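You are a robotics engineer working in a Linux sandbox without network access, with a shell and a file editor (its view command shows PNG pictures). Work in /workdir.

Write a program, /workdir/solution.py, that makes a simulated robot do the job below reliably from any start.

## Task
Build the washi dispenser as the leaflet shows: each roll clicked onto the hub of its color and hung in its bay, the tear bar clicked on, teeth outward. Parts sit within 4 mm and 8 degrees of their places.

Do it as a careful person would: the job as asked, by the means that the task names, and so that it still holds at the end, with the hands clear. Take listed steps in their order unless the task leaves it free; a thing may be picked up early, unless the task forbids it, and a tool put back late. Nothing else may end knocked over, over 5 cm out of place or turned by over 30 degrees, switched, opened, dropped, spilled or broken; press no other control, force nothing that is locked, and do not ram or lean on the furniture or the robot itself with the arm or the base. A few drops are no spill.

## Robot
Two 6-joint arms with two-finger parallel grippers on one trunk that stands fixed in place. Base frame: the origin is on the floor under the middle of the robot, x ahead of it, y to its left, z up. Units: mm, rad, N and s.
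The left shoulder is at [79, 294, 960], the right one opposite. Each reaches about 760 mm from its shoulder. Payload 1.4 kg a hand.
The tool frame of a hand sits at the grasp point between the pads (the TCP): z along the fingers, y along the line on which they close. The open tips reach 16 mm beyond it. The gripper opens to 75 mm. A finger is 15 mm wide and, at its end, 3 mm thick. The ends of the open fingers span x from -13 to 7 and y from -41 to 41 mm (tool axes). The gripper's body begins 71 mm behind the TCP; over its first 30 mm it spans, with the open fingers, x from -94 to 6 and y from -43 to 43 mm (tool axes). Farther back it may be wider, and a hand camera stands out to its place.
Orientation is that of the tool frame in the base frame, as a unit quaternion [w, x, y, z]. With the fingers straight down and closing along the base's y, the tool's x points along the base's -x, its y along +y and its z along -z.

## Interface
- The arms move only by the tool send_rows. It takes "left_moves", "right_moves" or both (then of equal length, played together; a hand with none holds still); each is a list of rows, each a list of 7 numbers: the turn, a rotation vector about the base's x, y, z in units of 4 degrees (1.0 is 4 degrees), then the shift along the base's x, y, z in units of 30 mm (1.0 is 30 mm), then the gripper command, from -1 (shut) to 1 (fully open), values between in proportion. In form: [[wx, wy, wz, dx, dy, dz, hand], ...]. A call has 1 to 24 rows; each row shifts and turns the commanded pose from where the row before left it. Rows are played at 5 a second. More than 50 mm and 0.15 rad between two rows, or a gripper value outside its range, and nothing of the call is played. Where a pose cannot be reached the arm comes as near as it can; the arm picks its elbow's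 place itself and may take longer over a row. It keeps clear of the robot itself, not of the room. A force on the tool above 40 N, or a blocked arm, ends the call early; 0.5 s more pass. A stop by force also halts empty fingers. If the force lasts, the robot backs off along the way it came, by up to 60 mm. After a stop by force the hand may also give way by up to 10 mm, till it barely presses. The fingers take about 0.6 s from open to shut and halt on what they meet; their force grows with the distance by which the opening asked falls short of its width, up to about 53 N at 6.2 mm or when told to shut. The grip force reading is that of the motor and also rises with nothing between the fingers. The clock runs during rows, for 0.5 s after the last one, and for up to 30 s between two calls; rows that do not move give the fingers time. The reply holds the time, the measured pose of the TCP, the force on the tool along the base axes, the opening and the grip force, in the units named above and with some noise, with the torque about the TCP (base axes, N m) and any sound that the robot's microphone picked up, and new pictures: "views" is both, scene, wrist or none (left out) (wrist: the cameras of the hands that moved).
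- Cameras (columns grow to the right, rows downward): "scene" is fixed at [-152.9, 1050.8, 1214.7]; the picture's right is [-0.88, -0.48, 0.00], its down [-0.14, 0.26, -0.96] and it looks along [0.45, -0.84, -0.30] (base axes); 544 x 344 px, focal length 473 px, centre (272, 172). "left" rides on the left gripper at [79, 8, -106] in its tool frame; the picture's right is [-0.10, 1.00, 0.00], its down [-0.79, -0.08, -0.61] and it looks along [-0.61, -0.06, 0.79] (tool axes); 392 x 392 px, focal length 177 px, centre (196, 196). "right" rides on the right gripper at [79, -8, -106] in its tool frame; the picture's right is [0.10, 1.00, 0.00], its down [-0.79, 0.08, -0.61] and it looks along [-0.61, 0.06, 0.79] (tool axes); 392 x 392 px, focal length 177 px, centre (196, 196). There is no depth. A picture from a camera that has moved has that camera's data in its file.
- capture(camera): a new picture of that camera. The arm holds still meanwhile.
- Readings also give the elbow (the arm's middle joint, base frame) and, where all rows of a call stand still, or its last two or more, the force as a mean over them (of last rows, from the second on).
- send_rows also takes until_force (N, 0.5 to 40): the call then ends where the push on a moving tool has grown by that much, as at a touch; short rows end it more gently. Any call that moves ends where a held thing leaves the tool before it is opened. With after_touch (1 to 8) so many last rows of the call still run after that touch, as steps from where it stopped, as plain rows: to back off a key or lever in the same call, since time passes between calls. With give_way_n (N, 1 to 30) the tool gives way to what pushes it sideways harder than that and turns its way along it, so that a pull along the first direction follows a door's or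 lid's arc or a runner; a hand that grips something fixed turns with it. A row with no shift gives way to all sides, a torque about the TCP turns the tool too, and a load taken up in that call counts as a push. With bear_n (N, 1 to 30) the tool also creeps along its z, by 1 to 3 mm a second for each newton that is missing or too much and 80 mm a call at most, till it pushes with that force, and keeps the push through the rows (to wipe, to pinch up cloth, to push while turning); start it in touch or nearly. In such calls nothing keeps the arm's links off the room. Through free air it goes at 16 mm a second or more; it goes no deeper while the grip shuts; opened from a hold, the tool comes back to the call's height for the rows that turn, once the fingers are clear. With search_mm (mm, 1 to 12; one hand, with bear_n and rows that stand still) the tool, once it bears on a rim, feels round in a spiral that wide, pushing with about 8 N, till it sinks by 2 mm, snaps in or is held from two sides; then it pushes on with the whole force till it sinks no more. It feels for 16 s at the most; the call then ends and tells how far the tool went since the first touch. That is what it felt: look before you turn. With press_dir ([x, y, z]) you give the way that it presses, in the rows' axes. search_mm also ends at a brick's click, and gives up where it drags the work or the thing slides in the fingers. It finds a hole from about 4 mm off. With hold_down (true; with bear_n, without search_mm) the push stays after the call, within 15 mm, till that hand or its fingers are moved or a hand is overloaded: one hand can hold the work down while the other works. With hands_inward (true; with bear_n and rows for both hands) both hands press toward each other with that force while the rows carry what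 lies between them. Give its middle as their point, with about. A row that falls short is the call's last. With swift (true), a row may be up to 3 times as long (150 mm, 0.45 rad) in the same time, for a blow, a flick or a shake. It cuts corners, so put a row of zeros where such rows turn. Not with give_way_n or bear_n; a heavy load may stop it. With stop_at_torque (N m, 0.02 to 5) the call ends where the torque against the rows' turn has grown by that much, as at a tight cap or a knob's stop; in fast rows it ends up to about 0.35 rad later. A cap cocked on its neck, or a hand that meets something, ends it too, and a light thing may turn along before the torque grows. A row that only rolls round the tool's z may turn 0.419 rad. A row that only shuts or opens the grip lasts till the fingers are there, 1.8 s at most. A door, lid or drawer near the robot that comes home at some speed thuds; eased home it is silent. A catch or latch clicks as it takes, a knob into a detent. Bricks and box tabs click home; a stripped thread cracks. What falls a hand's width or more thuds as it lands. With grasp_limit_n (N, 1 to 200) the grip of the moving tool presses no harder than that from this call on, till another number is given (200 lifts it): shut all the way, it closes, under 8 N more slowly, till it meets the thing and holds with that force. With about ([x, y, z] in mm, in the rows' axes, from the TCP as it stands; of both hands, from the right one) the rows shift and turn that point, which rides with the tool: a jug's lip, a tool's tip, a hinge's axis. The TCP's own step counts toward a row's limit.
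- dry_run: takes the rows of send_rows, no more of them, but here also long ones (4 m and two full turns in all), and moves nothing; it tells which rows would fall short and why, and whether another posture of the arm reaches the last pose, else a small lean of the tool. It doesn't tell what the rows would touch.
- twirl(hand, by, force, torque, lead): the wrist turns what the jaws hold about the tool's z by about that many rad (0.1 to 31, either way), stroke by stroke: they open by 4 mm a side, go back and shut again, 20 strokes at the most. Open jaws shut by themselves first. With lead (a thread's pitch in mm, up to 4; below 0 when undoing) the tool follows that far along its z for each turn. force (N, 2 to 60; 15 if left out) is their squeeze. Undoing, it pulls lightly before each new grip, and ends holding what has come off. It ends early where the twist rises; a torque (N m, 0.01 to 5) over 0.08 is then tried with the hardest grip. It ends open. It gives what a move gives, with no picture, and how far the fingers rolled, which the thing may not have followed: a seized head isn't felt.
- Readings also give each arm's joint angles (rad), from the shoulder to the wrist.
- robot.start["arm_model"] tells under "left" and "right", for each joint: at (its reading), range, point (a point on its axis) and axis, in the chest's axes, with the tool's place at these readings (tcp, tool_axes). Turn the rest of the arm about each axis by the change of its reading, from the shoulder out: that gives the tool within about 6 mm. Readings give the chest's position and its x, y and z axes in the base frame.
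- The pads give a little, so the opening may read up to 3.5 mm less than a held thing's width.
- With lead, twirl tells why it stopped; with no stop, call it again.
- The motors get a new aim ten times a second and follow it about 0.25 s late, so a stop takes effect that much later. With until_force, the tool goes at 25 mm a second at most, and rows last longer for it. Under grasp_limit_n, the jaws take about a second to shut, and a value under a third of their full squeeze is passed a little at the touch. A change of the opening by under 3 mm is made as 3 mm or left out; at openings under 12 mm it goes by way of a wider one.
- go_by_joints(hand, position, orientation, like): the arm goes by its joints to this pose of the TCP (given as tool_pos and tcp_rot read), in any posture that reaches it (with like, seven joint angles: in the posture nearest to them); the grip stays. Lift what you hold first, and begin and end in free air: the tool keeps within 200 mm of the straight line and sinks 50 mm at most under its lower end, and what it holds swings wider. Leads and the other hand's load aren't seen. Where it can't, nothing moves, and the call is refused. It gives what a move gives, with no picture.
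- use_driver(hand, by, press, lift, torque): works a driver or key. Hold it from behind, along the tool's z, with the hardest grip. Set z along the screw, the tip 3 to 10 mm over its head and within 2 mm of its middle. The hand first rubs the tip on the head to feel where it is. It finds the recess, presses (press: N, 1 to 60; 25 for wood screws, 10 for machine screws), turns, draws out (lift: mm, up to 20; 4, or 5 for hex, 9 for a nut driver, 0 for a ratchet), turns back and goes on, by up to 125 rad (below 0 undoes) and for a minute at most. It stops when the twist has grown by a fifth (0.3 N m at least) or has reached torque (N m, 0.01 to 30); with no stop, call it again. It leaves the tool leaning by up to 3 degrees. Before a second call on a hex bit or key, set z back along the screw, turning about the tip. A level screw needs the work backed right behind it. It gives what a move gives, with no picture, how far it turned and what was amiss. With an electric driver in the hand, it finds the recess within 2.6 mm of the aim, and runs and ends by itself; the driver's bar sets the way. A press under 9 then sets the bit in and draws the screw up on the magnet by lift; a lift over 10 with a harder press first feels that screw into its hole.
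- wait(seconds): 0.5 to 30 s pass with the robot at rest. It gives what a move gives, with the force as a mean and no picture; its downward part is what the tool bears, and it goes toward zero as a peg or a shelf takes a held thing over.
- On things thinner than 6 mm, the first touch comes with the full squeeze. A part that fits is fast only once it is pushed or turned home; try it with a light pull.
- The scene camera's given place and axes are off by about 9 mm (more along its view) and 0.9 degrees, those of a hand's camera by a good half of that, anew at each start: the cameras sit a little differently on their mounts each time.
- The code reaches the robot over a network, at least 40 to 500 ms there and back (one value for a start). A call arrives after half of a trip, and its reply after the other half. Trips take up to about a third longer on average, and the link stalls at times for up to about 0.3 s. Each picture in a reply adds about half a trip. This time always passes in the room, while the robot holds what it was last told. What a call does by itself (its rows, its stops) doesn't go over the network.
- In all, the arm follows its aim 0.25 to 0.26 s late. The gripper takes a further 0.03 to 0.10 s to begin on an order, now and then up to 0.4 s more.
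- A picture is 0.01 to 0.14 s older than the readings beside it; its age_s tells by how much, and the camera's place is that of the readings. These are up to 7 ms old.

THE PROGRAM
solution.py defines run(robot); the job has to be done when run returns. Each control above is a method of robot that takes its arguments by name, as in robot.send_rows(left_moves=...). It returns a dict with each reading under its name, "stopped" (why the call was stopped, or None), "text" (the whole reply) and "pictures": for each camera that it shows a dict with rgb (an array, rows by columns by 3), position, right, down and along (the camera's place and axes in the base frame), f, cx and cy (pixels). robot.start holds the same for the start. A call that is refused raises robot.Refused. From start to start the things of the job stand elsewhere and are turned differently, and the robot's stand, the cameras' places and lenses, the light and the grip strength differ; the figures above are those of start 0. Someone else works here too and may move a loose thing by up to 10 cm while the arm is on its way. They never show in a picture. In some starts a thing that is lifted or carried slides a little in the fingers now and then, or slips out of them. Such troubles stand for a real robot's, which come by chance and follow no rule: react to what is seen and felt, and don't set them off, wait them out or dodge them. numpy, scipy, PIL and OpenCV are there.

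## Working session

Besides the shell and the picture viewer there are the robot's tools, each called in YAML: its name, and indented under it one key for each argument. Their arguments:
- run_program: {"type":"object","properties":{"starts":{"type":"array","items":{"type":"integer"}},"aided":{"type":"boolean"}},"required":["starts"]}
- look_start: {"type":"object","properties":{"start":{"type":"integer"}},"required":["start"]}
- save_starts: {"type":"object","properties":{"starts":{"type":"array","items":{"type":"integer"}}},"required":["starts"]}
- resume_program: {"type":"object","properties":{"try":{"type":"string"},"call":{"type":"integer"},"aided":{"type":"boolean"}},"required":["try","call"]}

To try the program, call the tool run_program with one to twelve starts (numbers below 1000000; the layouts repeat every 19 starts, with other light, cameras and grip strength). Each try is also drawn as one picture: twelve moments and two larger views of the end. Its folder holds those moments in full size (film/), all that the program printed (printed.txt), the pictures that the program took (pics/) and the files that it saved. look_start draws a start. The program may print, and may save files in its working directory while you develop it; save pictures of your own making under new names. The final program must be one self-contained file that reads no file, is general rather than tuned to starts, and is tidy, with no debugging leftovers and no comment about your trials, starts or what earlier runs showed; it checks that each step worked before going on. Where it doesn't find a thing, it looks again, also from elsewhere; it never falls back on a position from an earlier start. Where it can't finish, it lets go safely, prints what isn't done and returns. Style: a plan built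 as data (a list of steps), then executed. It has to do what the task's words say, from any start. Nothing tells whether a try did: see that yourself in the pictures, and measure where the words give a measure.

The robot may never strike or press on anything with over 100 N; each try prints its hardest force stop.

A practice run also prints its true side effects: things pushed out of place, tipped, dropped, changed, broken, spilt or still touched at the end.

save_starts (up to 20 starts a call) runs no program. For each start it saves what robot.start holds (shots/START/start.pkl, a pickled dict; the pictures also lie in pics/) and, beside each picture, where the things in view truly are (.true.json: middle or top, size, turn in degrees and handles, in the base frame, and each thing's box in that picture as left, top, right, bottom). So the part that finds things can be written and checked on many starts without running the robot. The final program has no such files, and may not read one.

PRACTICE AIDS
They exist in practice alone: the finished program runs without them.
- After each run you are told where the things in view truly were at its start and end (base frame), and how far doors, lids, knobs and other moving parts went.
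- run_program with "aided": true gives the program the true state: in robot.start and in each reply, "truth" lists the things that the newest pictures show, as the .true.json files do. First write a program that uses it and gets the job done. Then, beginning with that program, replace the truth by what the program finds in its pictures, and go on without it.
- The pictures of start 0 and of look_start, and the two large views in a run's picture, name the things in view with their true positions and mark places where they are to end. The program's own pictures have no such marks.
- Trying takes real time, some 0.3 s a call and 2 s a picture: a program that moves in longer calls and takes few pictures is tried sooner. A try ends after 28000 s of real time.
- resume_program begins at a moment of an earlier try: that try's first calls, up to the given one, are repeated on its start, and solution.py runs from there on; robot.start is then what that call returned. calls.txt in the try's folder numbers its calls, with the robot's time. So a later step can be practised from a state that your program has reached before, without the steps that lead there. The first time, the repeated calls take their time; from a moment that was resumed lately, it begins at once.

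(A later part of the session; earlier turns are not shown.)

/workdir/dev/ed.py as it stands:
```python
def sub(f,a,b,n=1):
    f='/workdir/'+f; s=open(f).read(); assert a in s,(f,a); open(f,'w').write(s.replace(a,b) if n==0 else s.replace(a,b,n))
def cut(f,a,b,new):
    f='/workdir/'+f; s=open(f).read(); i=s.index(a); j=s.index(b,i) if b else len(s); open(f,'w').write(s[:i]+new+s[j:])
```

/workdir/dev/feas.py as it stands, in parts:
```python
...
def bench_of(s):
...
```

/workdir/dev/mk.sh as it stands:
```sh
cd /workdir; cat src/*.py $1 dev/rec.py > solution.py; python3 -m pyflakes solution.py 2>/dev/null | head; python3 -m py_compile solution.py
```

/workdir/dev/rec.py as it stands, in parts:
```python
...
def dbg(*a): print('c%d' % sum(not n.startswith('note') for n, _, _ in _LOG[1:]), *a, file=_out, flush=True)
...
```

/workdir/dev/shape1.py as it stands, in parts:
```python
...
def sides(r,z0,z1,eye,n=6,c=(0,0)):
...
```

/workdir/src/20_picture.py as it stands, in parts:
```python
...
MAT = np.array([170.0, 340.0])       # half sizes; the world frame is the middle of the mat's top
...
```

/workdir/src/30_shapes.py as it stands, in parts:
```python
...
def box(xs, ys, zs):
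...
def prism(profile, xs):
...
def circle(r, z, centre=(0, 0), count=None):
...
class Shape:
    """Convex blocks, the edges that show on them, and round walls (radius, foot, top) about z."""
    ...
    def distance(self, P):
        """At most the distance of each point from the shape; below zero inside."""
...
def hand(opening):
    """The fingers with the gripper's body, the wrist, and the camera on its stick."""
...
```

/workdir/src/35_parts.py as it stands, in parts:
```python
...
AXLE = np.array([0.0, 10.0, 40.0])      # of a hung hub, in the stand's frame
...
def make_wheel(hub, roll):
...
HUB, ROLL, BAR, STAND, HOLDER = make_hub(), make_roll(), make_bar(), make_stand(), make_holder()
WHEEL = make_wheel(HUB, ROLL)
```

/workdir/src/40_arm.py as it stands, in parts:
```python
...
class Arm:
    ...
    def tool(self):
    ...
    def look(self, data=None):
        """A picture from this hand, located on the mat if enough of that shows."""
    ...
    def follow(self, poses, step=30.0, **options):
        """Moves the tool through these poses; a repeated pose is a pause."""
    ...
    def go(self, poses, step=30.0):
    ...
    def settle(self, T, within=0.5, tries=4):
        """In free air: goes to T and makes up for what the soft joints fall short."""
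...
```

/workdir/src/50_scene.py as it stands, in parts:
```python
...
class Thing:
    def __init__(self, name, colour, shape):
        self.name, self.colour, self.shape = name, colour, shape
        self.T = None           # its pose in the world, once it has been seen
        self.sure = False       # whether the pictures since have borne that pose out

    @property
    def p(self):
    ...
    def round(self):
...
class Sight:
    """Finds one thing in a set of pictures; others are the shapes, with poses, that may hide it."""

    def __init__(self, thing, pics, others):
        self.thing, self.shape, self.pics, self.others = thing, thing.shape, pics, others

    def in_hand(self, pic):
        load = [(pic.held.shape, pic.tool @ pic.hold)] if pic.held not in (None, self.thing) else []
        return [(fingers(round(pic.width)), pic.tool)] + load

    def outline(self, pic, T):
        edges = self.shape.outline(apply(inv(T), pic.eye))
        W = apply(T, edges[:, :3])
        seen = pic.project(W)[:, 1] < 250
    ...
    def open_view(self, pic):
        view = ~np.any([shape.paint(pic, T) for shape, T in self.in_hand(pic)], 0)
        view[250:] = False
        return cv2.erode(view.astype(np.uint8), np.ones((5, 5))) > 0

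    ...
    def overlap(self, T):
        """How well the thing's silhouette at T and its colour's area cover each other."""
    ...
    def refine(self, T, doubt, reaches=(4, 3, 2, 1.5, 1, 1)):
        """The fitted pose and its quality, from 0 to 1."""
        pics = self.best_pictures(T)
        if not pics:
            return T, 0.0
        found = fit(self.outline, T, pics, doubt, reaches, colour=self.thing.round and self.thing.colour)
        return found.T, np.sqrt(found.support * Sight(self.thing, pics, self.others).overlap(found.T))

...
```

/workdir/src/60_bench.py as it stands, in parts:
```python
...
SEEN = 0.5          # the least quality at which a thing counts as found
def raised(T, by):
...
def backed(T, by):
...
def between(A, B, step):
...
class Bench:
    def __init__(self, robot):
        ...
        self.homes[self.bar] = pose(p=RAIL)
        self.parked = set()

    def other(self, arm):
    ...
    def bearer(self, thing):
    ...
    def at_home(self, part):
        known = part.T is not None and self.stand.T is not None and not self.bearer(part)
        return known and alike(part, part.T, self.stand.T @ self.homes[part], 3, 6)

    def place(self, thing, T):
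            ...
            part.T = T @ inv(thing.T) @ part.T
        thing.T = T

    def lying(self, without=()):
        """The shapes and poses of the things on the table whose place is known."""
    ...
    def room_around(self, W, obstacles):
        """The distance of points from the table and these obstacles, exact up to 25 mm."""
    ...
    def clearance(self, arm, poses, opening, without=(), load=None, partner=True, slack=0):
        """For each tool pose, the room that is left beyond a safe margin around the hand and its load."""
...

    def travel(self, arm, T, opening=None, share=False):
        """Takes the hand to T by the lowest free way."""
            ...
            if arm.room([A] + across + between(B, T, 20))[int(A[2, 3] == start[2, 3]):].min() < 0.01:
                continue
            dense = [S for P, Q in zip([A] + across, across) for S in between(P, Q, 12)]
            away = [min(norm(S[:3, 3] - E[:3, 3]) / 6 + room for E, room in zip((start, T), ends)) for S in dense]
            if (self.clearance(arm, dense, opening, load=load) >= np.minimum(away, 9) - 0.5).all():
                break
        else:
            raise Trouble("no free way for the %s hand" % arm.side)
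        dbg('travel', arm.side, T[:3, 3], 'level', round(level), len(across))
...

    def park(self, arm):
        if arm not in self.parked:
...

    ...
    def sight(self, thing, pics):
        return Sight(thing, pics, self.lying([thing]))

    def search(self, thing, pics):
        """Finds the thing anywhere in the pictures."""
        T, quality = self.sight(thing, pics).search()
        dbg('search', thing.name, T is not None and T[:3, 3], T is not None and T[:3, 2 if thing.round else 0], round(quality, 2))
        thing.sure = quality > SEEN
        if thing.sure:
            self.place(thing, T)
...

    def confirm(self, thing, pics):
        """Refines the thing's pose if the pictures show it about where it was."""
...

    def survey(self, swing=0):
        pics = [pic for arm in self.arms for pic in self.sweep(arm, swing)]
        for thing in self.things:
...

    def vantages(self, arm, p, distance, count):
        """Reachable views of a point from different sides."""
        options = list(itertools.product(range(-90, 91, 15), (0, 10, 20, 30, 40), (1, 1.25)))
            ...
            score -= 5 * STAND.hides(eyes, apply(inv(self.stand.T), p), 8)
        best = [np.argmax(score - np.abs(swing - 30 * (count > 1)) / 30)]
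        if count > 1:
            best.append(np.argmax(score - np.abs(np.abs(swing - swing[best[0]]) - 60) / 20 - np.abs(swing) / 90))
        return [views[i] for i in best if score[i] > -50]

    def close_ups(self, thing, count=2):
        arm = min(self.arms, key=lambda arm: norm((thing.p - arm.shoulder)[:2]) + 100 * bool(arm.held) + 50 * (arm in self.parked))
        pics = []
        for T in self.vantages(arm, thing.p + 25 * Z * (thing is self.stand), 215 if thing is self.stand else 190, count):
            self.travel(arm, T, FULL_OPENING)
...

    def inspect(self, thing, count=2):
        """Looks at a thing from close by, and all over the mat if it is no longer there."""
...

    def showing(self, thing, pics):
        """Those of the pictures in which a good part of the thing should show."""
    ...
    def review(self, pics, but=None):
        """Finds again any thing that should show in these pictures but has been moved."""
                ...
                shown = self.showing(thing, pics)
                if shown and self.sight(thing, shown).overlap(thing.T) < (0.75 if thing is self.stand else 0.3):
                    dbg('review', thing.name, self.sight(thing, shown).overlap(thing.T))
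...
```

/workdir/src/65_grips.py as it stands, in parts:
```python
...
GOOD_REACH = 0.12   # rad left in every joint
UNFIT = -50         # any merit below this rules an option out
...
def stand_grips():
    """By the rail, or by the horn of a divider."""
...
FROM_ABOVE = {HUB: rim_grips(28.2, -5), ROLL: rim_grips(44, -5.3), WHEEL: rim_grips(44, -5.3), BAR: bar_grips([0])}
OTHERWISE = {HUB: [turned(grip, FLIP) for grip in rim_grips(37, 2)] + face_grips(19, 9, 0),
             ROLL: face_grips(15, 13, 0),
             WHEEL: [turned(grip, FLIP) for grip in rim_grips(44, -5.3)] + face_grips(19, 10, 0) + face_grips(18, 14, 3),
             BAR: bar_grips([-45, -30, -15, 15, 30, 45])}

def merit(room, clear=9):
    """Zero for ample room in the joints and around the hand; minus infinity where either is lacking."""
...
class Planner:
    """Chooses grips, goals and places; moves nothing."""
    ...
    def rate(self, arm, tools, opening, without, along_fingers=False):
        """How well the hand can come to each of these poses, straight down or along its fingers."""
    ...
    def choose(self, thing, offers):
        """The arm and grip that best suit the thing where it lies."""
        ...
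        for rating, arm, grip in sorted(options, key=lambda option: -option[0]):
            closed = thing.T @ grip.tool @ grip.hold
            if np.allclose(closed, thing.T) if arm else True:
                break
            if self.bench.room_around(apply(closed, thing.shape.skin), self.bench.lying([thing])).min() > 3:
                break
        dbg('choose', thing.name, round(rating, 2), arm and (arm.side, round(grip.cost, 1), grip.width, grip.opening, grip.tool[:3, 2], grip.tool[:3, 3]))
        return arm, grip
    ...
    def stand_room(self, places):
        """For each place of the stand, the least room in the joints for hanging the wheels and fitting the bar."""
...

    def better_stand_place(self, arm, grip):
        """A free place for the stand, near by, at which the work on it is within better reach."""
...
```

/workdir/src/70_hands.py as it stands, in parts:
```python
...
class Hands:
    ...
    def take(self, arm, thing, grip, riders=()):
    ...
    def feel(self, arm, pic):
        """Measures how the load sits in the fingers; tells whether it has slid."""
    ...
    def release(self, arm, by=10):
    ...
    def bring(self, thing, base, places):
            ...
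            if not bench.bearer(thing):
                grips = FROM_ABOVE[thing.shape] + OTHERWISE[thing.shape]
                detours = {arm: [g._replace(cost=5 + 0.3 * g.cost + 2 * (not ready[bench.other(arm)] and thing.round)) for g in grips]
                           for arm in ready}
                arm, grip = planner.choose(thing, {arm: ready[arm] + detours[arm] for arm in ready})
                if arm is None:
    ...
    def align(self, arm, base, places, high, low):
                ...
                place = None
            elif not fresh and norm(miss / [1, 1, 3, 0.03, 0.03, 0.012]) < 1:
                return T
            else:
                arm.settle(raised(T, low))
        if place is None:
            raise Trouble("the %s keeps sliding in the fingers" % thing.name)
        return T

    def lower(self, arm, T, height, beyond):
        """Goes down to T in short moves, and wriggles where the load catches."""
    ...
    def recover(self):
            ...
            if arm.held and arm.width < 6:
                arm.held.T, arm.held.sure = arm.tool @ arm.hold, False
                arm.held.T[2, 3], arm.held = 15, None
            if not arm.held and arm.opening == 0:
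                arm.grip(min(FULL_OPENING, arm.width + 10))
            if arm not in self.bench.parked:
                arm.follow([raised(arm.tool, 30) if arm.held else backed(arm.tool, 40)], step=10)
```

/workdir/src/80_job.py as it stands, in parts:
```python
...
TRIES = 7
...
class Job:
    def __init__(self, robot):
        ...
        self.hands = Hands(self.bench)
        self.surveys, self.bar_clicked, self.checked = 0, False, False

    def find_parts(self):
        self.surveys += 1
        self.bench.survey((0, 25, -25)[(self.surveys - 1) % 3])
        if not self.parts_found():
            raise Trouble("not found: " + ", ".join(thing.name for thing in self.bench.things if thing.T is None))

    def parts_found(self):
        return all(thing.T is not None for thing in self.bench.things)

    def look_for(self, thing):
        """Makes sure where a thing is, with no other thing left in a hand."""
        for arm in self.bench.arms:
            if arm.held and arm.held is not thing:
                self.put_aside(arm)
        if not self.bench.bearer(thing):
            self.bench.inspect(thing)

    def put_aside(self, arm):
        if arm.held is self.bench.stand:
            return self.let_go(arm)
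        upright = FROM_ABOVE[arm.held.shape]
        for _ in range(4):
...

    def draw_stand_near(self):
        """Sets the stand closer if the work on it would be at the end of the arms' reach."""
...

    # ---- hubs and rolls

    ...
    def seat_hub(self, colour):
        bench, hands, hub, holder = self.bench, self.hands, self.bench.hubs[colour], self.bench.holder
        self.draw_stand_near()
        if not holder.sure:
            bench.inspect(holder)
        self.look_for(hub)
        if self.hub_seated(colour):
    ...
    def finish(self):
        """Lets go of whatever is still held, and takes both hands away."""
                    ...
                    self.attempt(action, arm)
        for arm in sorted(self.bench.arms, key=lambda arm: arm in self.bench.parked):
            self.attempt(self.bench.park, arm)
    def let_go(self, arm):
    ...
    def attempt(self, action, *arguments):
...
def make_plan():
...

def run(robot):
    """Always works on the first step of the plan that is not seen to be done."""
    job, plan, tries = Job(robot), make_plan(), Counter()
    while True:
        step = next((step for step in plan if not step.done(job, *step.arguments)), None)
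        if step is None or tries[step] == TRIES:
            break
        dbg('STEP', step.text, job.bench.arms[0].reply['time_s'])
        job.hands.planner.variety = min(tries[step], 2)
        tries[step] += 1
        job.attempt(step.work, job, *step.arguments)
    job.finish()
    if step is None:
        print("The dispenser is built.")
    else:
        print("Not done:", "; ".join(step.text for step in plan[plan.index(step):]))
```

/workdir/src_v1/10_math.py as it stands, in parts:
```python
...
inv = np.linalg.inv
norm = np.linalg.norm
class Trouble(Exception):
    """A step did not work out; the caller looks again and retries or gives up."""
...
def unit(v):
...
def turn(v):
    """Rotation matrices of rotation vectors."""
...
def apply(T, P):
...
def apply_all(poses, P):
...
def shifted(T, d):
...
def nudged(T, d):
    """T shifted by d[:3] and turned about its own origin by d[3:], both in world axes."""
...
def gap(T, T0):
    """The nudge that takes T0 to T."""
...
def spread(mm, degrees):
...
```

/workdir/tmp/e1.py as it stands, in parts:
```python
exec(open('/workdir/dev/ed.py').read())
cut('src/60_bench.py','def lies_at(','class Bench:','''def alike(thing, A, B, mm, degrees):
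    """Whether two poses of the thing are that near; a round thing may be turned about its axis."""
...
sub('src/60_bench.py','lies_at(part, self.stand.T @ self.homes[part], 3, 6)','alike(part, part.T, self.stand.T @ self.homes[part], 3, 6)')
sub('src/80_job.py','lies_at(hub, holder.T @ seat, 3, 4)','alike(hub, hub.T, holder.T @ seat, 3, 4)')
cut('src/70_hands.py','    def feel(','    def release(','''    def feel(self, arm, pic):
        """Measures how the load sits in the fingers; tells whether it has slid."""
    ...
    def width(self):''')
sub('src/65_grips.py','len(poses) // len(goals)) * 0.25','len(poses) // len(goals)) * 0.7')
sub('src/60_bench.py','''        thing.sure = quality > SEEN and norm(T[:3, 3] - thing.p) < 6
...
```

```bash
cd /workdir; cat > tmp/e2.py <<'EOF'
exec(open('/workdir/dev/ed.py').read())
cut('src/60_bench.py','    def travel(','    def park(','''    def way_up(self, arm, E, level):
        """Two tool poses: one straight above E, and one at the level, leaning and drawn in if the arm needs that."""
        rise, least = max(0, level - E[2, 3]), min(0.02, arm.room([E])[0] - 0.005)
        inward = unit((arm.shoulder - E[:3, 3]) * [1, 1, 0])
        for straight, pull, lean in [(rise, 0, 0), *itertools.product((25, 10, 0), (0, 30, 70), (0, 12, 25, -12))]:
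            above = raised(E, min(rise, straight))
            top = nudged(raised(E, rise), np.r_[pull * inward, np.cross(Z, inward) * np.radians(lean)])
            if arm.room(between(E, above, 20) + between(above, top, 20)).min() > least:
                return [above, top]
        return None

    def route(self, arm, T, opening):
        """The lowest free way to T, as tool poses; on a long way it passes over anything that may have been moved."""
        start, load = arm.tool, (arm.held, arm.hold) if arm.held else None
        ends = self.clearance(arm, [start, T], opening, load=load)
        lowest = min(start[2, 3], T[2, 3])
        if norm((start - T)[:2, 3]) > 60 and arm.held is not self.stand:
            hanging = max(E[2, 3] - apply(E @ arm.hold, arm.held.shape.corners)[:, 2].min() for E in (start, T)) if load else 50
            lowest = max(lowest, 35 + hanging)
        for level in lowest + np.array([0, 10, 20, 35, 55, 80, 120, 170]):
            up, down = self.way_up(arm, start, level), self.way_up(arm, T, level)
            if up and down:
                way = up + arm.way(up[1], down[1]) + down[:1]
                dense = [S for P, Q in zip(way, way[1:]) for S in between(P, Q, 12)]
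                away = [min(norm(S[:3, 3] - E[:3, 3]) / 6 + room for E, room in zip((start, T), ends)) for S in dense]
                if arm.room(way[2:-1]).min() > min(0.01, arm.room(way[:2]).min() - 0.01) and (
                        self.clearance(arm, dense, opening, load=load) >= np.minimum(away, 9) - 0.5).all():
                    dbg('travel', arm.side, T[:3, 3], 'level', round(level), len(way), *['bent' for w in (up, down) if not np.allclose(*w)])
                    return way
        raise Trouble("no free way for the %s hand" % arm.side)

    def travel(self, arm, T, opening=None, share=False):
        """Takes the hand to T; unless the two are to share the room, the other one makes way."""
        if not share:
            self.park(self.other(arm))
        self.parked.discard(arm)
        opening = arm.width if arm.held else opening or arm.opening
        way = self.route(arm, T, opening)
        arm.trim = np.zeros(6)
        if not arm.held:
            if opening > arm.opening and arm.tool[2, 3] < min(85, way[0][2, 3]):
                arm.go(way[:1], step=22)
            arm.opening = opening
        arm.go(way + [T, T], step=22 if arm.held else 35)

''')
sub('src/65_grips.py','''            closed = thing.T @ grip.tool @ grip.hold
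            if np.allclose(closed, thing.T) if arm else True:
                break
            if self.bench.room_around(apply(closed, thing.shape.skin), self.bench.lying([thing])).min() > 3:
                break
''','''            closed = thing.T @ grip.tool @ grip.hold if arm else thing.T
            if np.allclose(closed, thing.T) or self.bench.room_around(
                    apply(closed, thing.shape.skin), self.bench.lying([thing])).min() > 3:
                break
''')
cut('src/65_grips.py','    def better_stand_place(',None,'''    def leaves_free(self, place, part, margin=0):
        """Whether a hand could get at the part with the finished dispenser at this place."""
        bench, dispenser = copy.copy(self.bench), Thing("dispenser", "wood", DISPENSER)
        if bench.bearer(part) or STAND.distance(apply(inv(bench.stand.T), part.p[None]))[0] < 15 or norm(part.p - place[:3, 3]) > 260:
            return True
        dispenser.T = shifted(place, margin * unit((part.p - place[:3, 3]) * [1, 1, 0]))
        bench.things = [dispenser, bench.holder, part]
        return Planner(bench).choose(part, {arm: all_grips(part) for arm in bench.arms})[0] is not None

    def better_stand_place(self, arm, grip, parts, least_room):
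        """A free place for the stand, near by, with the work on it in reach and the way to these parts open."""
        bench, now = self.bench, self.bench.stand.T
        moves = box(range(-240, 241, 15), range(-240, 241, 15), range(-90, 91, 15))
        places = np.tile(now, (len(moves), 1, 1))
        places[:, :3, :3] = turn(Z * np.radians(moves[:, 2:])) @ now[:3, :3]
        places[:, :2, 3] += moves[:, :2]
        footprint = apply_all(places, box(np.linspace(-71, 71, 7), np.linspace(-50, 50, 5), (7,)))
        ok = (np.abs(footprint[..., :2]) < MAT).all((1, 2)) & (arm.room(places @ grip.tool) > 0.15)
        places, moves = places[ok], moves[ok]
        others = bench.lying([bench.stand, *filter(bench.at_home, bench.homes)])
        free = bench.room_around(footprint[ok], others).min(1)
        places, moves, free = places[free > 12], moves[free > 12], free[free > 12]
        if not len(places):
            return None
        room = np.minimum(self.stand_room(places), 0.25)
        rating = np.where(room > least_room, 1000 * room + 6 * free - norm(moves, axis=1) / 2, -np.inf)
        for _ in range(40):
            i = rating.argmax()
            if np.isinf(rating[i]):
                break
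            if self.rate(arm, [places[i] @ grip.tool], grip.opening, [bench.stand, *bench.homes])[0] > UNFIT and all(
                    self.leaves_free(places[i], part, 10) for part in parts):
                dbg('stand to', moves[i], room[i], free[i])
                return places[i]
            rating[np.abs(moves - moves[i]).max(1) < 16] = -np.inf
        return None
''')
sub('src/65_grips.py','''def merit(room''','''def all_grips(thing):
    return FROM_ABOVE[thing.shape] + OTHERWISE[thing.shape]


def merit(room''')
sub('src/70_hands.py','''                grips = FROM_ABOVE[thing.shape] + OTHERWISE[thing.shape]
                detours = {arm: [g._replace(cost=5 + 0.3 * g.cost + 2 * (not ready[bench.other(arm)] and thing.round)) for g in grips]
                           for arm in ready}
''','''                detours = {arm: [g._replace(cost=5 + 0.3 * g.cost + 2 * (not ready[bench.other(arm)] and thing.round))
                                 for g in all_grips(thing)] for arm in ready}
''')
sub('src/35_parts.py','''WHEEL = make_wheel(HUB, ROLL)''','''WHEEL = make_wheel(HUB, ROLL)
DISPENSER = Shape(STAND.blocks + [prism(circle(22, 0, AXLE[1:], 12)[:, :2], (-57, 57))])''')
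cut('src/80_job.py','    def draw_stand_near(','    # ---- hubs and rolls','''    def place_stand(self, part):
        """Sets the stand elsewhere if the work on it is at the end of the arms' reach or it bars the way to a part."""
        bench, planner, stand = self.bench, self.hands.planner, self.bench.stand
        for moves_left in (2, 1, 0):
            if bench.bearer(stand):
                self.let_go(bench.bearer(stand))
            if not stand.sure:
                bench.inspect(stand)
            if not moves_left or any(arm.held for arm in bench.arms):
                return
            room = planner.stand_room(stand.T[None])[0]
            barred = [thing for thing in (part, bench.bar) if not planner.leaves_free(stand.T, thing)]
            dbg('stand room', room, [thing.name for thing in barred])
            wishes = [([part, bench.bar], GOOD_REACH)] * bool(barred or room < GOOD_REACH)
            wishes += [([part], min(room + 0.2, GOOD_REACH))] * (room < GOOD_REACH)
            wishes += [([part], min(room, GOOD_REACH) - 0.05), ([part], -np.inf)] * (part in barred)
            if not wishes:
                return
            arm, grip = planner.choose(stand, {arm: stand_grips() for arm in bench.arms})
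            places = (planner.better_stand_place(arm, grip, *wish) for wish in wishes if arm)
            place = next((place for place in places if place is not None), None)
            if place is None:
                return
            self.carry_stand(arm, grip, place)

    def carry_stand(self, arm, grip, place):
        bench, hands, stand = self.bench, self.hands, self.bench.stand
        riders = list(filter(bench.at_home, bench.homes))
        hands.take(arm, stand, grip, riders)
        bench.travel(arm, raised(place, 14) @ inv(arm.hold))
        hands.feel(arm, arm.look())
        arm.settle(raised(place, 12) @ inv(arm.hold), 1.5)
        hands.lower(arm, place @ inv(arm.hold), 12, 1)
        hands.release(arm, 12)
        stand.T, stand.sure = place, False
        for part in riders:
            part.T = place @ bench.homes[part]

''')
s=open('/workdir/src/80_job.py').read()
for a in ('hub','roll','wheel','bar'):
    s=s.replace('self.draw_stand_near()','self.place_stand(%s)'%a,1)
open('/workdir/src/80_job.py','w').write(s)
EOF
python3 tmp/e2.py; grep -n "place_stand" src/80_job.py
```

```text
45:    def place_stand(self, part):
96:        self.place_stand(hub)
120:        self.place_stand(roll)
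137:        self.place_stand(wheel)
159:        self.place_stand(bar)
```

```bash
cd /workdir; cat > tmp/e3.py <<'EOF'
exec(open('/workdir/dev/ed.py').read())
sub('src/65_grips.py','''        bench.things = [dispenser, bench.holder, part]
''','''        bench.things = [dispenser, bench.holder, bench.bar] + [
            thing for thing in bench.things if part.round and thing.round and not bench.at_home(thing)]
''')
sub('src/60_bench.py','''        known = part.T is not None and self.stand.T is not None and not self.bearer(part)
''','''        known = part in self.homes and part.T is not None and self.stand.T is not None and not self.bearer(part)
''')
sub('src/50_scene.py','''        self.sure = False       # whether the pictures since have borne that pose out
''','''        self.sure = False       # whether the pictures since have borne that pose out
        self.missing = True     # whether it has to be looked for before the work goes on
''')
sub('src/50_scene.py','''    """Finds one thing in a set of pictures; others are the shapes, with poses, that may hide it."""

    def __init__(self, thing, pics, others):
        self.thing, self.shape, self.pics, self.others = thing, thing.shape, pics, others
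''','''    """Finds one thing in a set of pictures.

    Others are the shapes, with poses, that may hide it; twins are those of its colour that it must not be taken for."""

    def __init__(self, thing, pics, others, twins=()):
        self.thing, self.shape, self.pics, self.others, self.twins = thing, thing.shape, pics, others, list(twins)
''')
sub('src/50_scene.py','''for shape, T in self.in_hand(pic)], 0)
        view[250:]''','''for shape, T in self.in_hand(pic) + self.twins], 0)
        view[250:]''')
sub('src/50_scene.py','Sight(self.thing, pics, self.others).overlap','Sight(self.thing, pics, self.others, self.twins).overlap')
sub('src/60_bench.py','''        return Sight(thing, pics, self.lying([thing]))
''','''        twins = [(twin.shape, twin.T) for twin in self.things if thing.round and twin.colour == thing.colour and twin.sure
                 and not self.bearer(twin) and thing.T is not None and norm(twin.p - thing.p) > 45]
        return Sight(thing, pics, self.lying([thing]), twins)
''')
sub('src/60_bench.py','''        thing.T = T

    def lying''','''        thing.T, thing.missing = T, False

    def lying''')
sub('src/60_bench.py','''    def search(self, thing, pics):
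        """Finds the thing anywhere in the pictures."""''','''    def search(self, thing, pics, within=None):
        """Finds the thing anywhere in the pictures, or within that distance of where it was."""''')
sub('src/60_bench.py','''        thing.sure = quality > SEEN
        if''','''        thing.sure = quality > SEEN and (within is None or norm(T[:3, 3] - thing.p) < within)
        if''')
sub('src/60_bench.py','''    def survey(self, swing=0):
        pics''','''    def survey(self):
        swing = next(self.swings)
        pics''')
sub('src/60_bench.py','''        self.parked = set()
''','''        self.parked, self.swings = set(), itertools.cycle((0, 25, -25))
''')
cut('src/60_bench.py','    def inspect(','    def showing(','''    def inspect(self, thing):
        """Looks at a thing from close by, and all over the mat if it is no longer there."""
        for everywhere in (False, False, True, True, True):
            if everywhere or thing.T is None:
                self.survey()
                if not thing.sure:
                    continue
            pics, was = self.close_ups(thing), thing.p
            self.review(pics, thing)
            if self.search(thing, pics) and norm(thing.p - was) < 30:
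                return pics
        thing.missing = True
        raise Trouble("cannot find the " + thing.name)

''')
cut('src/60_bench.py','''                if shown and self.sight(thing, shown).overlap''',None,'''                overlap = self.sight(thing, shown).overlap(thing.T) if shown else 1
                if overlap < (0.75 if thing is self.stand else 0.3):
                    dbg('review', thing.name, overlap)
                    if not (self.confirm(thing, pics) or self.search(thing, pics, within=120)):
                        thing.missing |= overlap < (0.6 if thing is self.stand else 0.12)
''')
sub('src/60_bench.py','''    def vantages(self, arm, p, distance, count):
        """Reachable views of a point from different sides."""''','''    def vantages(self, arm, p, distance):
        """Two reachable views of a point from different sides."""''')
sub('src/60_bench.py','''        best = [np.argmax(score - np.abs(swing - 30 * (count > 1)) / 30)]
        if count > 1:
            best.append(np.argmax(score - np.abs(np.abs(swing - swing[best[0]]) - 60) / 20 - np.abs(swing) / 90))
        return [views[i] for i in best if score[i] > -50]
''','''        first = np.argmax(score - np.abs(swing - 30) / 30)
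        second = np.argmax(score - np.abs(np.abs(swing - swing[first]) - 60) / 20 - np.abs(swing) / 90)
        return [views[i] for i in (first, second) if score[i] > -50]
''')
sub('src/60_bench.py','def close_ups(self, thing, count=2):','def close_ups(self, thing):')
sub('src/60_bench.py','else 190, count):','else 190):')
cut('src/80_job.py','    def find_parts(','    def look_for(','''    def find_parts(self):
        for thing in self.bench.things:
            if thing.missing:
                self.bench.inspect(thing)

    def parts_found(self):
        return not any(thing.missing for thing in self.bench.things)

''')
sub('src/80_job.py','self.surveys, self.bar_clicked, self.checked = 0, False, False','self.bar_clicked = self.checked = False')
sub('src/80_job.py','''        if not holder.sure:
            bench.inspect(holder)
''','''        if not holder.sure:
            bench.inspect(holder)
''')
sub('src/70_hands.py','''            elif not fresh and norm(miss / [1, 1, 3, 0.03, 0.03, 0.012]) < 1:
                return T
            else:
                arm.settle(raised(T, low))
        if place is None:
            raise Trouble("the %s keeps sliding in the fingers" % thing.name)
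        return T
''','''                continue
            if fresh or norm(miss / [1, 1, 3, 0.03, 0.03, 0.012]) > 1:
                arm.settle(raised(T, low))
            if not fresh and norm(miss / spread(3, 2)) < 1:
                return T
        raise Trouble("the %s cannot be held steady over its place" % thing.name)
''')
sub('src/70_hands.py','''                arm.held.T, arm.held.sure = arm.tool @ arm.hold, False
''','''                arm.held.T, arm.held.sure, arm.held.missing = arm.tool @ arm.hold, False, True
''')
sub('src/70_hands.py','''            if arm not in self.bench.parked:
                arm.follow([raised(arm.tool, 30) if arm.held else backed(arm.tool, 40)], step=10)
''','''            if arm not in self.bench.parked and arm.tool[2, 3] < 110:
                way = self.bench.way_up(arm, arm.tool, arm.tool[2, 3] + 30) if arm.held else None
                arm.follow(way or [backed(arm.tool, 40)], step=10)
''')
cut('src/80_job.py','def run(robot):',None,'''def run(robot):
    """Always works on the first step of the plan that is not seen to be done."""
    job, plan, failures = Job(robot), make_plan(), Counter()
    for _ in range(5 * len(plan)):
        step = next((step for step in plan if not step.done(job, *step.arguments)), None)
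        if step is None or failures[step] == TRIES:
            break
        dbg('STEP', step.text, job.bench.arms[0].reply['time_s'])
        job.hands.planner.variety = min(failures[step], 2)
        job.attempt(step.work, job, *step.arguments)
        failures[step] += not step.done(job, *step.arguments)
    job.finish()
    if step is None:
        print("The dispenser is built.")
    else:
        print("Not done:", "; ".join(step.text for step in plan[plan.index(step):]))
''')
EOF
python3 tmp/e3.py; sh dev/mk.sh dev/none.py; sed -n '/def align/,/def lower/p' src/70_hands.py
```

```text
    def align(self, arm, base, places, high, low):
        """Holds the load just above one of the places on the base; returns the tool's pose at that place."""
        bench, thing, place = self.bench, arm.held, None
        for _ in range(7):
            fresh = place is None
            if fresh:
                goal, rating = self.planner.best_goal(arm, thing, arm.hold, arm.width, [base.T @ p for p in places],
                                                      base if base.round else None)
                if rating < UNFIT:
                    raise Trouble("the %s has slid too far in the fingers" % thing.name)
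                place = inv(base.T) @ goal
                dbg('goal', thing.name, round(rating, 2), place[:3, 3], 'tool z', (goal @ inv(arm.hold))[:3, 2])
                bench.travel(arm, raised(goal, high) @ inv(arm.hold))
            pic = arm.look()
            slid = self.feel(arm, pic)
            if (fresh or not base.round) and not bench.confirm(base, [pic]):
                raise Trouble("the %s is not where it was" % base.name)
            T = base.T @ place @ inv(arm.hold)
            miss = gap(arm.tool @ arm.hold, raised(base.T @ place, low))
            dbg('above', pic.located, miss / spread(1, 1))
            if slid:
                place = None
                continue
            if fresh or norm(miss / [1, 1, 3, 0.03, 0.03, 0.012]) > 1:
                arm.settle(raised(T, low))
            if not fresh and norm(miss / spread(3, 2)) < 1:
                return T
        raise Trouble("the %s cannot be held steady over its place" % thing.name)

    def lower(self, arm, T, height, beyond):
```

```bash
cd /workdir; cat > tmp/e4.py <<'EOF'
exec(open('/workdir/dev/ed.py').read())
sub('src/80_job.py','''            if not moves_left or any(arm.held for arm in bench.arms):
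                return
''','''            if not moves_left:
                return
''')
sub('src/80_job.py','{arm: stand_grips() for arm in bench.arms})','{arm: stand_grips() for arm in bench.arms if not arm.held})')
cut('src/80_job.py','    def look_for(','    def put_aside(','''    def look_for(self, thing):
        """Makes sure where a thing is, with no other thing left in a hand."""
        self.empty_hands(but=thing)
        if not self.bench.bearer(thing):
            self.bench.inspect(thing)

    def empty_hands(self, but=None):
        for arm in self.bench.arms:
            if arm.held and arm.held is not but:
                self.put_aside(arm)

''')
sub('src/80_job.py','''        job.attempt(step.work, job, *step.arguments)
''','''        if failures[step] in (3, 5):
            job.attempt(job.empty_hands)
        job.attempt(step.work, job, *step.arguments)
''')
cut('src/80_job.py','''        for arm in self.bench.arms:
            for action in (self.put_aside''','''        for arm in sorted(''','''        self.attempt(self.empty_hands)
        for arm in self.bench.arms:
            if arm.held:
                self.attempt(self.let_go, arm)
''')
EOF
python3 tmp/e4.py; sh dev/mk.sh dev/none.py; cat > tmp/t1.py <<'EOF'
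exec(open('/workdir/dev/feas.py').read())
import time
for s in (0,1,2,8,10,11,18):
    b,tr=bench_of(s); pl=Planner(b); t=time.time()
    if b.stand.T is None or b.bar.T is None: print(s,'missing'); continue
    b.things=[x for x in b.things if x.T is not None]
    part=b.hubs['pink'] if b.hubs['pink'].T is not None else b.bar
    room=pl.stand_room(b.stand.T[None])[0]; barred=[x.name for x in (part,b.bar) if not pl.leaves_free(b.stand.T,x)]
    arm,grip=pl.choose(b.stand,{a:stand_grips() for a in b.arms})
    out=[]
    for wish in (([part,b.bar],GOOD_REACH),([part],min(room+.2,GOOD_REACH))):
        P=pl.better_stand_place(arm,grip,*wish); out.append(None if P is None else (gap(P,b.stand.T)/spread(1,1))[[0,1,5]])
    print(s,round(room,2),barred,arm.side,out,round(time.time()-t,1))
EOF
python3 tmp/t1.py
```

```text
0 -0.45 [] left [None, array([-60., -30., -90.])] 0.6
1 0.02 ['tear bar'] right [array([-60.,  45.,  15.]), array([-15., -15.,  15.])] 0.5
2 -0.96 [] left [array([-90.,   0.,  60.]), array([-90.,   0.,  60.])] 0.3
8 0.16 [] right [array([-15.,   0.,   0.]), array([-15.,   0.,   0.])] 0.7
10 -0.95 [] left [array([-60., -45., -15.]), array([-60., -45., -15.])] 0.4
11 0.12 [] left [array([-15., -15., -15.]), array([-15., -15., -15.])] 0.5
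18 -0.37 [] left [array([-45., -15., -30.]), array([-45., -15., -30.])] 0.7
```

run_program:
  starts: [1,2,8,10,11,18]

```text
start 1: the program ran to its end; ended at 82 s after 29 calls; force stops 0; side effects: none; picture: runs/014_start1/film.png
truly, at the start (base frame, mm): dispenser stand middle [536.0, -79.0, 774.0], turned 63.0 degrees; pink hub middle [556.0, 227.0, 764.0], turned -78.0 degrees; yellow hub middle [421.0, 125.0, 762.0], turned -8.0 degrees; green hub middle [574.0, 58.0, 762.0], turned 109.0 degrees; purple hub middle [476.0, 229.0, 763.0], turned -83.0 degrees; pink washi roll middle [390.0, -353.0, 755.0], turned 54.0 degrees; yellow washi roll middle [406.0, -143.0, 755.0], turned 144.0 degrees; green washi roll middle [502.0, -358.0, 755.0], turned -51.0 degrees; purple washi roll middle [489.0, -257.0, 755.0], turned -165.0 degrees; tear bar middle [656.0, -50.0, 752.0], turned -84.0 degrees; blue work mat middle [509.0, -54.0, 744.0], turned -88.0 degrees
truly, at the end (base frame, mm): dispenser stand middle [536.0, -79.0, 774.0], turned 63.0 degrees; pink hub middle [556.0, 227.0, 764.0], turned -78.0 degrees; yellow hub middle [421.0, 125.0, 762.0], turned -8.0 degrees; green hub middle [574.0, 58.0, 762.0], turned 109.0 degrees; purple hub middle [476.0, 229.0, 763.0], turned -83.0 degrees; pink washi roll middle [390.0, -353.0, 755.0], turned 54.0 degrees; yellow washi roll middle [406.0, -143.0, 755.0], turned 144.0 degrees; green washi roll middle [502.0, -358.0, 755.0], turned -51.0 degrees; purple washi roll middle [489.0, -257.0, 755.0], turned -165.0 degrees; tear bar middle [656.0, -50.0, 752.0], turned -84.0 degrees; hub holder middle [542.0, 152.0, 752.0], turned -88.0 degrees; blue work mat middle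 [509.0, -54.0, 744.0], turned -88.0 degrees; washi dispenser leaflet middle [813.0, -8.0, 873.0], turned -90.0 degrees; mounting board middle [500.0, -780.0, 901.0], turned -90.0 degrees
d(hub)
    ~~~~~~~~~~~~~~~~^^^^^
  File "solution.py", line 1760, in place_stand
    wishes += [([part], min(room + 0.2, GOOD_REACH))] * (room < GOOD_REACH)
              ~~~~~~~~~~~~~~~~~~~~~~~~~~~~~~~~~~~~~~~~^~~~~~~~~~~~~~~~~~~~~
TypeError: can't multiply sequence by non-int of type 'numpy.bool'

start 2: the program ran to its end; ended at 81 s after 29 calls; force stops 0; side effects: none; picture: runs/014_start2/film.png
truly, at the start (base frame, mm): dispenser stand middle [588.0, 2.0, 774.0], turned 56.0 degrees; pink hub middle [579.0, 290.0, 762.0], turned -50.0 degrees; yellow hub middle [455.0, 128.0, 762.0], turned -65.0 degrees; green hub middle [467.0, 264.0, 762.0], turned -81.0 degrees; purple hub middle [514.0, 137.0, 766.0], turned -91.0 degrees; pink washi roll middle [445.0, -107.0, 755.0], turned -72.0 degrees; yellow washi roll middle [507.0, -138.0, 755.0], turned 87.0 degrees; green washi roll middle [405.0, -242.0, 755.0], turned 40.0 degrees; purple washi roll middle [400.0, -12.0, 755.0], turned 168.0 degrees; tear bar middle [662.0, -195.0, 752.0], turned -95.0 degrees; mounting board middle [500.0, -680.0, 901.0], turned -90.0 degrees
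truly, at the end (base frame, mm): dispenser stand middle [588.0, 2.0, 774.0], turned 56.0 degrees; pink hub middle [579.0, 290.0, 762.0], turned -50.0 degrees; yellow hub middle [455.0, 128.0, 762.0], turned -65.0 degrees; purple hub middle [514.0, 137.0, 766.0], turned -91.0 degrees; pink washi roll middle [445.0, -107.0, 755.0], turned -72.0 degrees; yellow washi roll middle [507.0, -138.0, 755.0], turned 87.0 degrees; green washi roll middle [405.0, -242.0, 755.0], turned 40.0 degrees; purple washi roll middle [400.0, -12.0, 755.0], turned 168.0 degrees; tear bar middle [662.0, -195.0, 752.0], turned -95.0 degrees; hub holder middle [555.0, 176.0, 752.0], turned -91.0 degrees; blue work mat middle [512.0, -28.0, 744.0], turned -91.0 degrees; washi dispenser leaflet middle [835.0, 65.0, 873.0], turned -83.0 degrees; mounting board middle [500.0, -680.0, 901.0], turned -90.0 degrees; cats drawer middle [524.0, -763.0, 770.0], slid to 0.0 (shut 0.0, open 302.0)
truly, parts that move: cats drawer slides from 0 (shut) to 302 (open) mm: 0 at the start, 0 to 0 on the way, 0 at the end
d(hub)
    ~~~~~~~~~~~~~~~~^^^^^
  File "solution.py", line 1760, in place_stand
    wishes += [([part], min(room + 0.2, GOOD_REACH))] * (room < GOOD_REACH)
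              ~~~~~~~~~~~~~~~~~~~~~~~~~~~~~~~~~~~~~~~~^~~~~~~~~~~~~~~~~~~~~
TypeError: can't multiply sequence by non-int of type 'numpy.bool'

start 8: the program ran to its end; ended at 78 s after 29 calls; force stops 0; side effects: none; picture: runs/014_start8/film.png
truly, at the start (base frame, mm): dispenser stand middle [519.0, -79.0, 774.0], turned 76.0 degrees; pink hub middle [419.0, 132.0, 763.0], turned -2.0 degrees; yellow hub middle [378.0, 204.0, 762.0], turned -134.0 degrees; green hub middle [450.0, 268.0, 762.0], turned -171.0 degrees; purple hub middle [340.0, 80.0, 762.0], turned 31.0 degrees; pink washi roll middle [364.0, -243.0, 755.0], turned -14.0 degrees; yellow washi roll middle [383.0, -81.0, 755.0], turned 65.0 degrees; green washi roll middle [350.0, -362.0, 755.0], turned 71.0 degrees; purple washi roll middle [490.0, -254.0, 755.0], turned -88.0 degrees; tear bar middle [589.0, -256.0, 752.0], turned -83.0 degrees; hub holder middle [496.0, 152.0, 752.0], turned -89.0 degrees; blue work mat middle [461.0, -53.0, 744.0], turned -89.0 degrees
truly, at the end (base frame, mm): dispenser stand middle [519.0, -79.0, 774.0], turned 76.0 degrees; pink hub middle [419.0, 132.0, 763.0], turned -2.0 degrees; yellow hub middle [378.0, 204.0, 762.0], turned -134.0 degrees; green hub middle [450.0, 268.0, 762.0], turned -171.0 degrees; purple hub middle [340.0, 80.0, 762.0], turned 31.0 degrees; pink washi roll middle [364.0, -243.0, 755.0], turned -14.0 degrees; yellow washi roll middle [383.0, -81.0, 755.0], turned 65.0 degrees; green washi roll middle [350.0, -362.0, 755.0], turned 71.0 degrees; purple washi roll middle [490.0, -254.0, 755.0], turned -88.0 degrees; tear bar middle [589.0, -256.0, 752.0], turned -83.0 degrees; hub holder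 middle [496.0, 152.0, 752.0], turned -89.0 degrees; blue work mat middle [461.0, -53.0, 744.0], turned -89.0 degrees; washi dispenser leaflet middle [778.0, 48.0, 873.0], turned -87.0 degrees; mounting board middle [450.0, -730.0, 901.0], turned -90.0 degrees
d(hub)
    ~~~~~~~~~~~~~~~~^^^^^
  File "solution.py", line 1760, in place_stand
    wishes += [([part], min(room + 0.2, GOOD_REACH))] * (room < GOOD_REACH)
              ~~~~~~~~~~~~~~~~~~~~~~~~~~~~~~~~~~~~~~~~^~~~~~~~~~~~~~~~~~~~~
TypeError: can't multiply sequence by non-int of type 'numpy.bool'

start 10: the program ran to its end; ended at 74 s after 28 calls; force stops 0; side effects: none; picture: runs/014_start10/film.png
truly, at the start (base frame, mm): dispenser stand middle [526.0, 32.0, 774.0], turned -155.0 degrees; pink hub middle [388.0, 366.0, 762.0], turned 45.0 degrees; yellow hub middle [354.0, 213.0, 762.0], turned 42.0 degrees; green hub middle [529.0, 377.0, 762.0], turned 140.0 degrees; purple hub middle [339.0, 90.0, 762.0], turned 136.0 degrees; pink washi roll middle [490.0, -211.0, 755.0], turned -89.0 degrees; yellow washi roll middle [334.0, -164.0, 755.0], turned 57.0 degrees; green washi roll middle [428.0, -278.0, 755.0], turned 140.0 degrees; purple washi roll middle [326.0, 6.0, 755.0], turned 152.0 degrees; tear bar middle [602.0, -144.0, 752.0], turned 90.0 degrees; mounting board middle [450.0, -630.0, 901.0], turned -90.0 degrees; blue work mat middle [455.0, 49.0, 744.0], turned -89.0 degrees; hub holder middle [491.0, 254.0, 752.0], turned -89.0 degrees; cats drawer middle [474.0, -713.0, 770.0], slid to 0.0 (shut 0.0, open 302.0); glue tin middle [650.0, -630.0, 909.0], turned 180.0 degrees
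truly, at the end (base frame, mm): dispenser stand middle [526.0, 32.0, 774.0], turned -155.0 degrees; pink hub middle [388.0, 366.0, 762.0], turned 45.0 degrees; yellow hub middle [354.0, 213.0, 762.0], turned 42.0 degrees; green hub middle [529.0, 377.0, 762.0], turned 140.0 degrees; purple hub middle [339.0, 90.0, 762.0], turned 136.0 degrees; pink washi roll middle [490.0, -211.0, 755.0], turned -89.0 degrees; yellow washi roll middle [334.0, -164.0, 755.0], turned 57.0 degrees; green washi roll middle [428.0, -278.0, 755.0], turned 140.0 degrees; purple washi roll middle [326.0, 6.0, 755.0], turned 152.0 degrees; tear bar middle [602.0, -144.0, 752.0], turned 90.0 degrees; hub holder middle [491.0, 254.0, 752.0], turned -89.0 degrees; blue work mat middle [455.0, 49.0, 744.0], turned -89.0 degrees; mounting board middle [450.0, -630.0, 901.0], turned -90.0 degrees; tester pen leaflet middle [569.0, 280.0, 568.0], turned -90.0 degrees; washi dispenser leaflet middle [788.0, 48.0, 873.0], turned -98.0 degrees; cats drawer middle [474.0, -713.0, 770.0], slid to 0.0 (shut 0.0, open 302.0)
truly, parts that move: cats drawer slides from 0 (shut) to 302 (open) mm: 0 at the start, 0 to 0 on the way, 0 at the end
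d(hub)
    ~~~~~~~~~~~~~~~~^^^^^
  File "solution.py", line 1760, in place_stand
    wishes += [([part], min(room + 0.2, GOOD_REACH))] * (room < GOOD_REACH)
              ~~~~~~~~~~~~~~~~~~~~~~~~~~~~~~~~~~~~~~~~^~~~~~~~~~~~~~~~~~~~~
TypeError: can't multiply sequence by non-int of type 'numpy.bool'

start 11: the program ran to its end; ended at 76 s after 28 calls; force stops 0; side effects: none; picture: runs/014_start11/film.png
truly, at the start (base frame, mm): dispenser stand middle [423.0, 72.0, 774.0], turned -167.0 degrees; pink hub middle [465.0, 362.0, 762.0], turned 98.0 degrees; yellow hub middle [346.0, 178.0, 762.0], turned 66.0 degrees; green hub middle [383.0, 354.0, 762.0], turned 90.0 degrees; purple hub middle [553.0, 163.0, 762.0], turned 129.0 degrees; pink washi roll middle [553.0, -205.0, 755.0], turned -62.0 degrees; yellow washi roll middle [329.0, -93.0, 755.0], turned -21.0 degrees; green washi roll middle [341.0, -261.0, 755.0], turned 173.0 degrees; purple washi roll middle [424.0, -182.0, 755.0], turned -64.0 degrees; tear bar middle [589.0, -86.0, 752.0], turned 99.0 degrees; blue work mat middle [454.0, 46.0, 744.0], turned -91.0 degrees; hub holder middle [499.0, 250.0, 752.0], turned -91.0 degrees
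truly, at the end (base frame, mm): dispenser stand middle [423.0, 72.0, 774.0], turned -167.0 degrees; pink hub middle [465.0, 362.0, 762.0], turned 98.0 degrees; yellow hub middle [346.0, 178.0, 762.0], turned 66.0 degrees; green hub middle [383.0, 354.0, 762.0], turned 90.0 degrees; purple hub middle [553.0, 163.0, 762.0], turned 129.0 degrees; pink washi roll middle [553.0, -205.0, 755.0], turned -62.0 degrees; yellow washi roll middle [329.0, -93.0, 755.0], turned -21.0 degrees; green washi roll middle [341.0, -261.0, 755.0], turned 173.0 degrees; purple washi roll middle [424.0, -182.0, 755.0], turned -64.0 degrees; tear bar middle [589.0, -86.0, 752.0], turned 99.0 degrees; hub holder middle [499.0, 250.0, 752.0], turned -91.0 degrees; blue work mat middle [454.0, 46.0, 744.0], turned -91.0 degrees; mounting board middle [450.0, -630.0, 901.0], turned -90.0 degrees; washi dispenser leaflet middle [767.0, -5.0, 873.0], turned -94.0 degrees; cats drawer middle [474.0, -713.0, 770.0], slid to 0.0 (shut 0.0, open 302.0); glue tin middle [650.0, -630.0, 909.0], turned 180.0 degrees
truly, parts that move: cats drawer slides from 0 (shut) to 302 (open) mm: 0 at the start, 0 to 0 on the way, 0 at the end
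d(hub)
    ~~~~~~~~~~~~~~~~^^^^^
  File "solution.py", line 1760, in place_stand
    wishes += [([part], min(room + 0.2, GOOD_REACH))] * (room < GOOD_REACH)
              ~~~~~~~~~~~~~~~~~~~~~~~~~~~~~~~~~~~~~~~~^~~~~~~~~~~~~~~~~~~~~
TypeError: can't multiply sequence by non-int of type 'numpy.bool'

start 18: the program ran to its end; ended at 77 s after 27 calls; force stops 0; side effects: none; picture: runs/014_start18/film.png
truly, at the start (base frame, mm): dispenser stand middle [461.0, 59.0, 774.0], turned 12.0 degrees; pink hub middle [490.0, 172.0, 766.0], turned -91.0 degrees; yellow hub middle [341.0, 194.0, 762.0], turned 29.0 degrees; green hub middle [505.0, 318.0, 762.0], turned -124.0 degrees; purple hub middle [412.0, 290.0, 763.0], turned -77.0 degrees; pink washi roll middle [463.0, -184.0, 755.0], turned 16.0 degrees; yellow washi roll middle [278.0, 64.0, 755.0], turned 174.0 degrees; green washi roll middle [402.0, -322.0, 755.0], turned -175.0 degrees; purple washi roll middle [419.0, -65.0, 755.0], turned -147.0 degrees; tear bar middle [556.0, -162.0, 752.0], turned 84.0 degrees; hub holder middle [451.0, 213.0, 752.0], turned -91.0 degrees; mounting board middle [400.0, -680.0, 901.0], turned -90.0 degrees; blue work mat middle [408.0, 8.0, 744.0], turned -91.0 degrees; glue tin middle [600.0, -680.0, 909.0], turned 180.0 degrees; cats drawer middle [424.0, -763.0, 770.0], slid to 0.0 (shut 0.0, open 302.0)
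truly, at the end (base frame, mm): dispenser stand middle [461.0, 59.0, 774.0], turned 12.0 degrees; pink hub middle [490.0, 172.0, 766.0], turned -91.0 degrees; yellow hub middle [341.0, 194.0, 762.0], turned 29.0 degrees; green hub middle [505.0, 318.0, 762.0], turned -124.0 degrees; purple hub middle [412.0, 290.0, 763.0], turned -77.0 degrees; pink washi roll middle [463.0, -184.0, 755.0], turned 16.0 degrees; yellow washi roll middle [278.0, 64.0, 755.0], turned 174.0 degrees; green washi roll middle [402.0, -322.0, 755.0], turned -175.0 degrees; purple washi roll middle [419.0, -65.0, 755.0], turned -147.0 degrees; tear bar middle [556.0, -162.0, 752.0], turned 84.0 degrees; hub holder middle [451.0, 213.0, 752.0], turned -91.0 degrees; blue work mat middle [408.0, 8.0, 744.0], turned -91.0 degrees; mounting board middle [400.0, -680.0, 901.0], turned -90.0 degrees; washi dispenser leaflet middle [716.0, -31.0, 873.0], turned -86.0 degrees; glue tin middle [600.0, -680.0, 909.0], turned 180.0 degrees; cats drawer middle [424.0, -763.0, 770.0], slid to 0.0 (shut 0.0, open 302.0)
truly, parts that move: cats drawer slides from 0 (shut) to 302 (open) mm: 0 at the start, 0 to 0 on the way, 0 at the end
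roll)
    ~~~~~~~~~~~~~~~~^^^^^^
  File "solution.py", line 1760, in place_stand
    wishes += [([part], min(room + 0.2, GOOD_REACH))] * (room < GOOD_REACH)
              ~~~~~~~~~~~~~~~~~~~~~~~~~~~~~~~~~~~~~~~~^~~~~~~~~~~~~~~~~~~~~
TypeError: can't multiply sequence by non-int of type 'numpy.bool'
```

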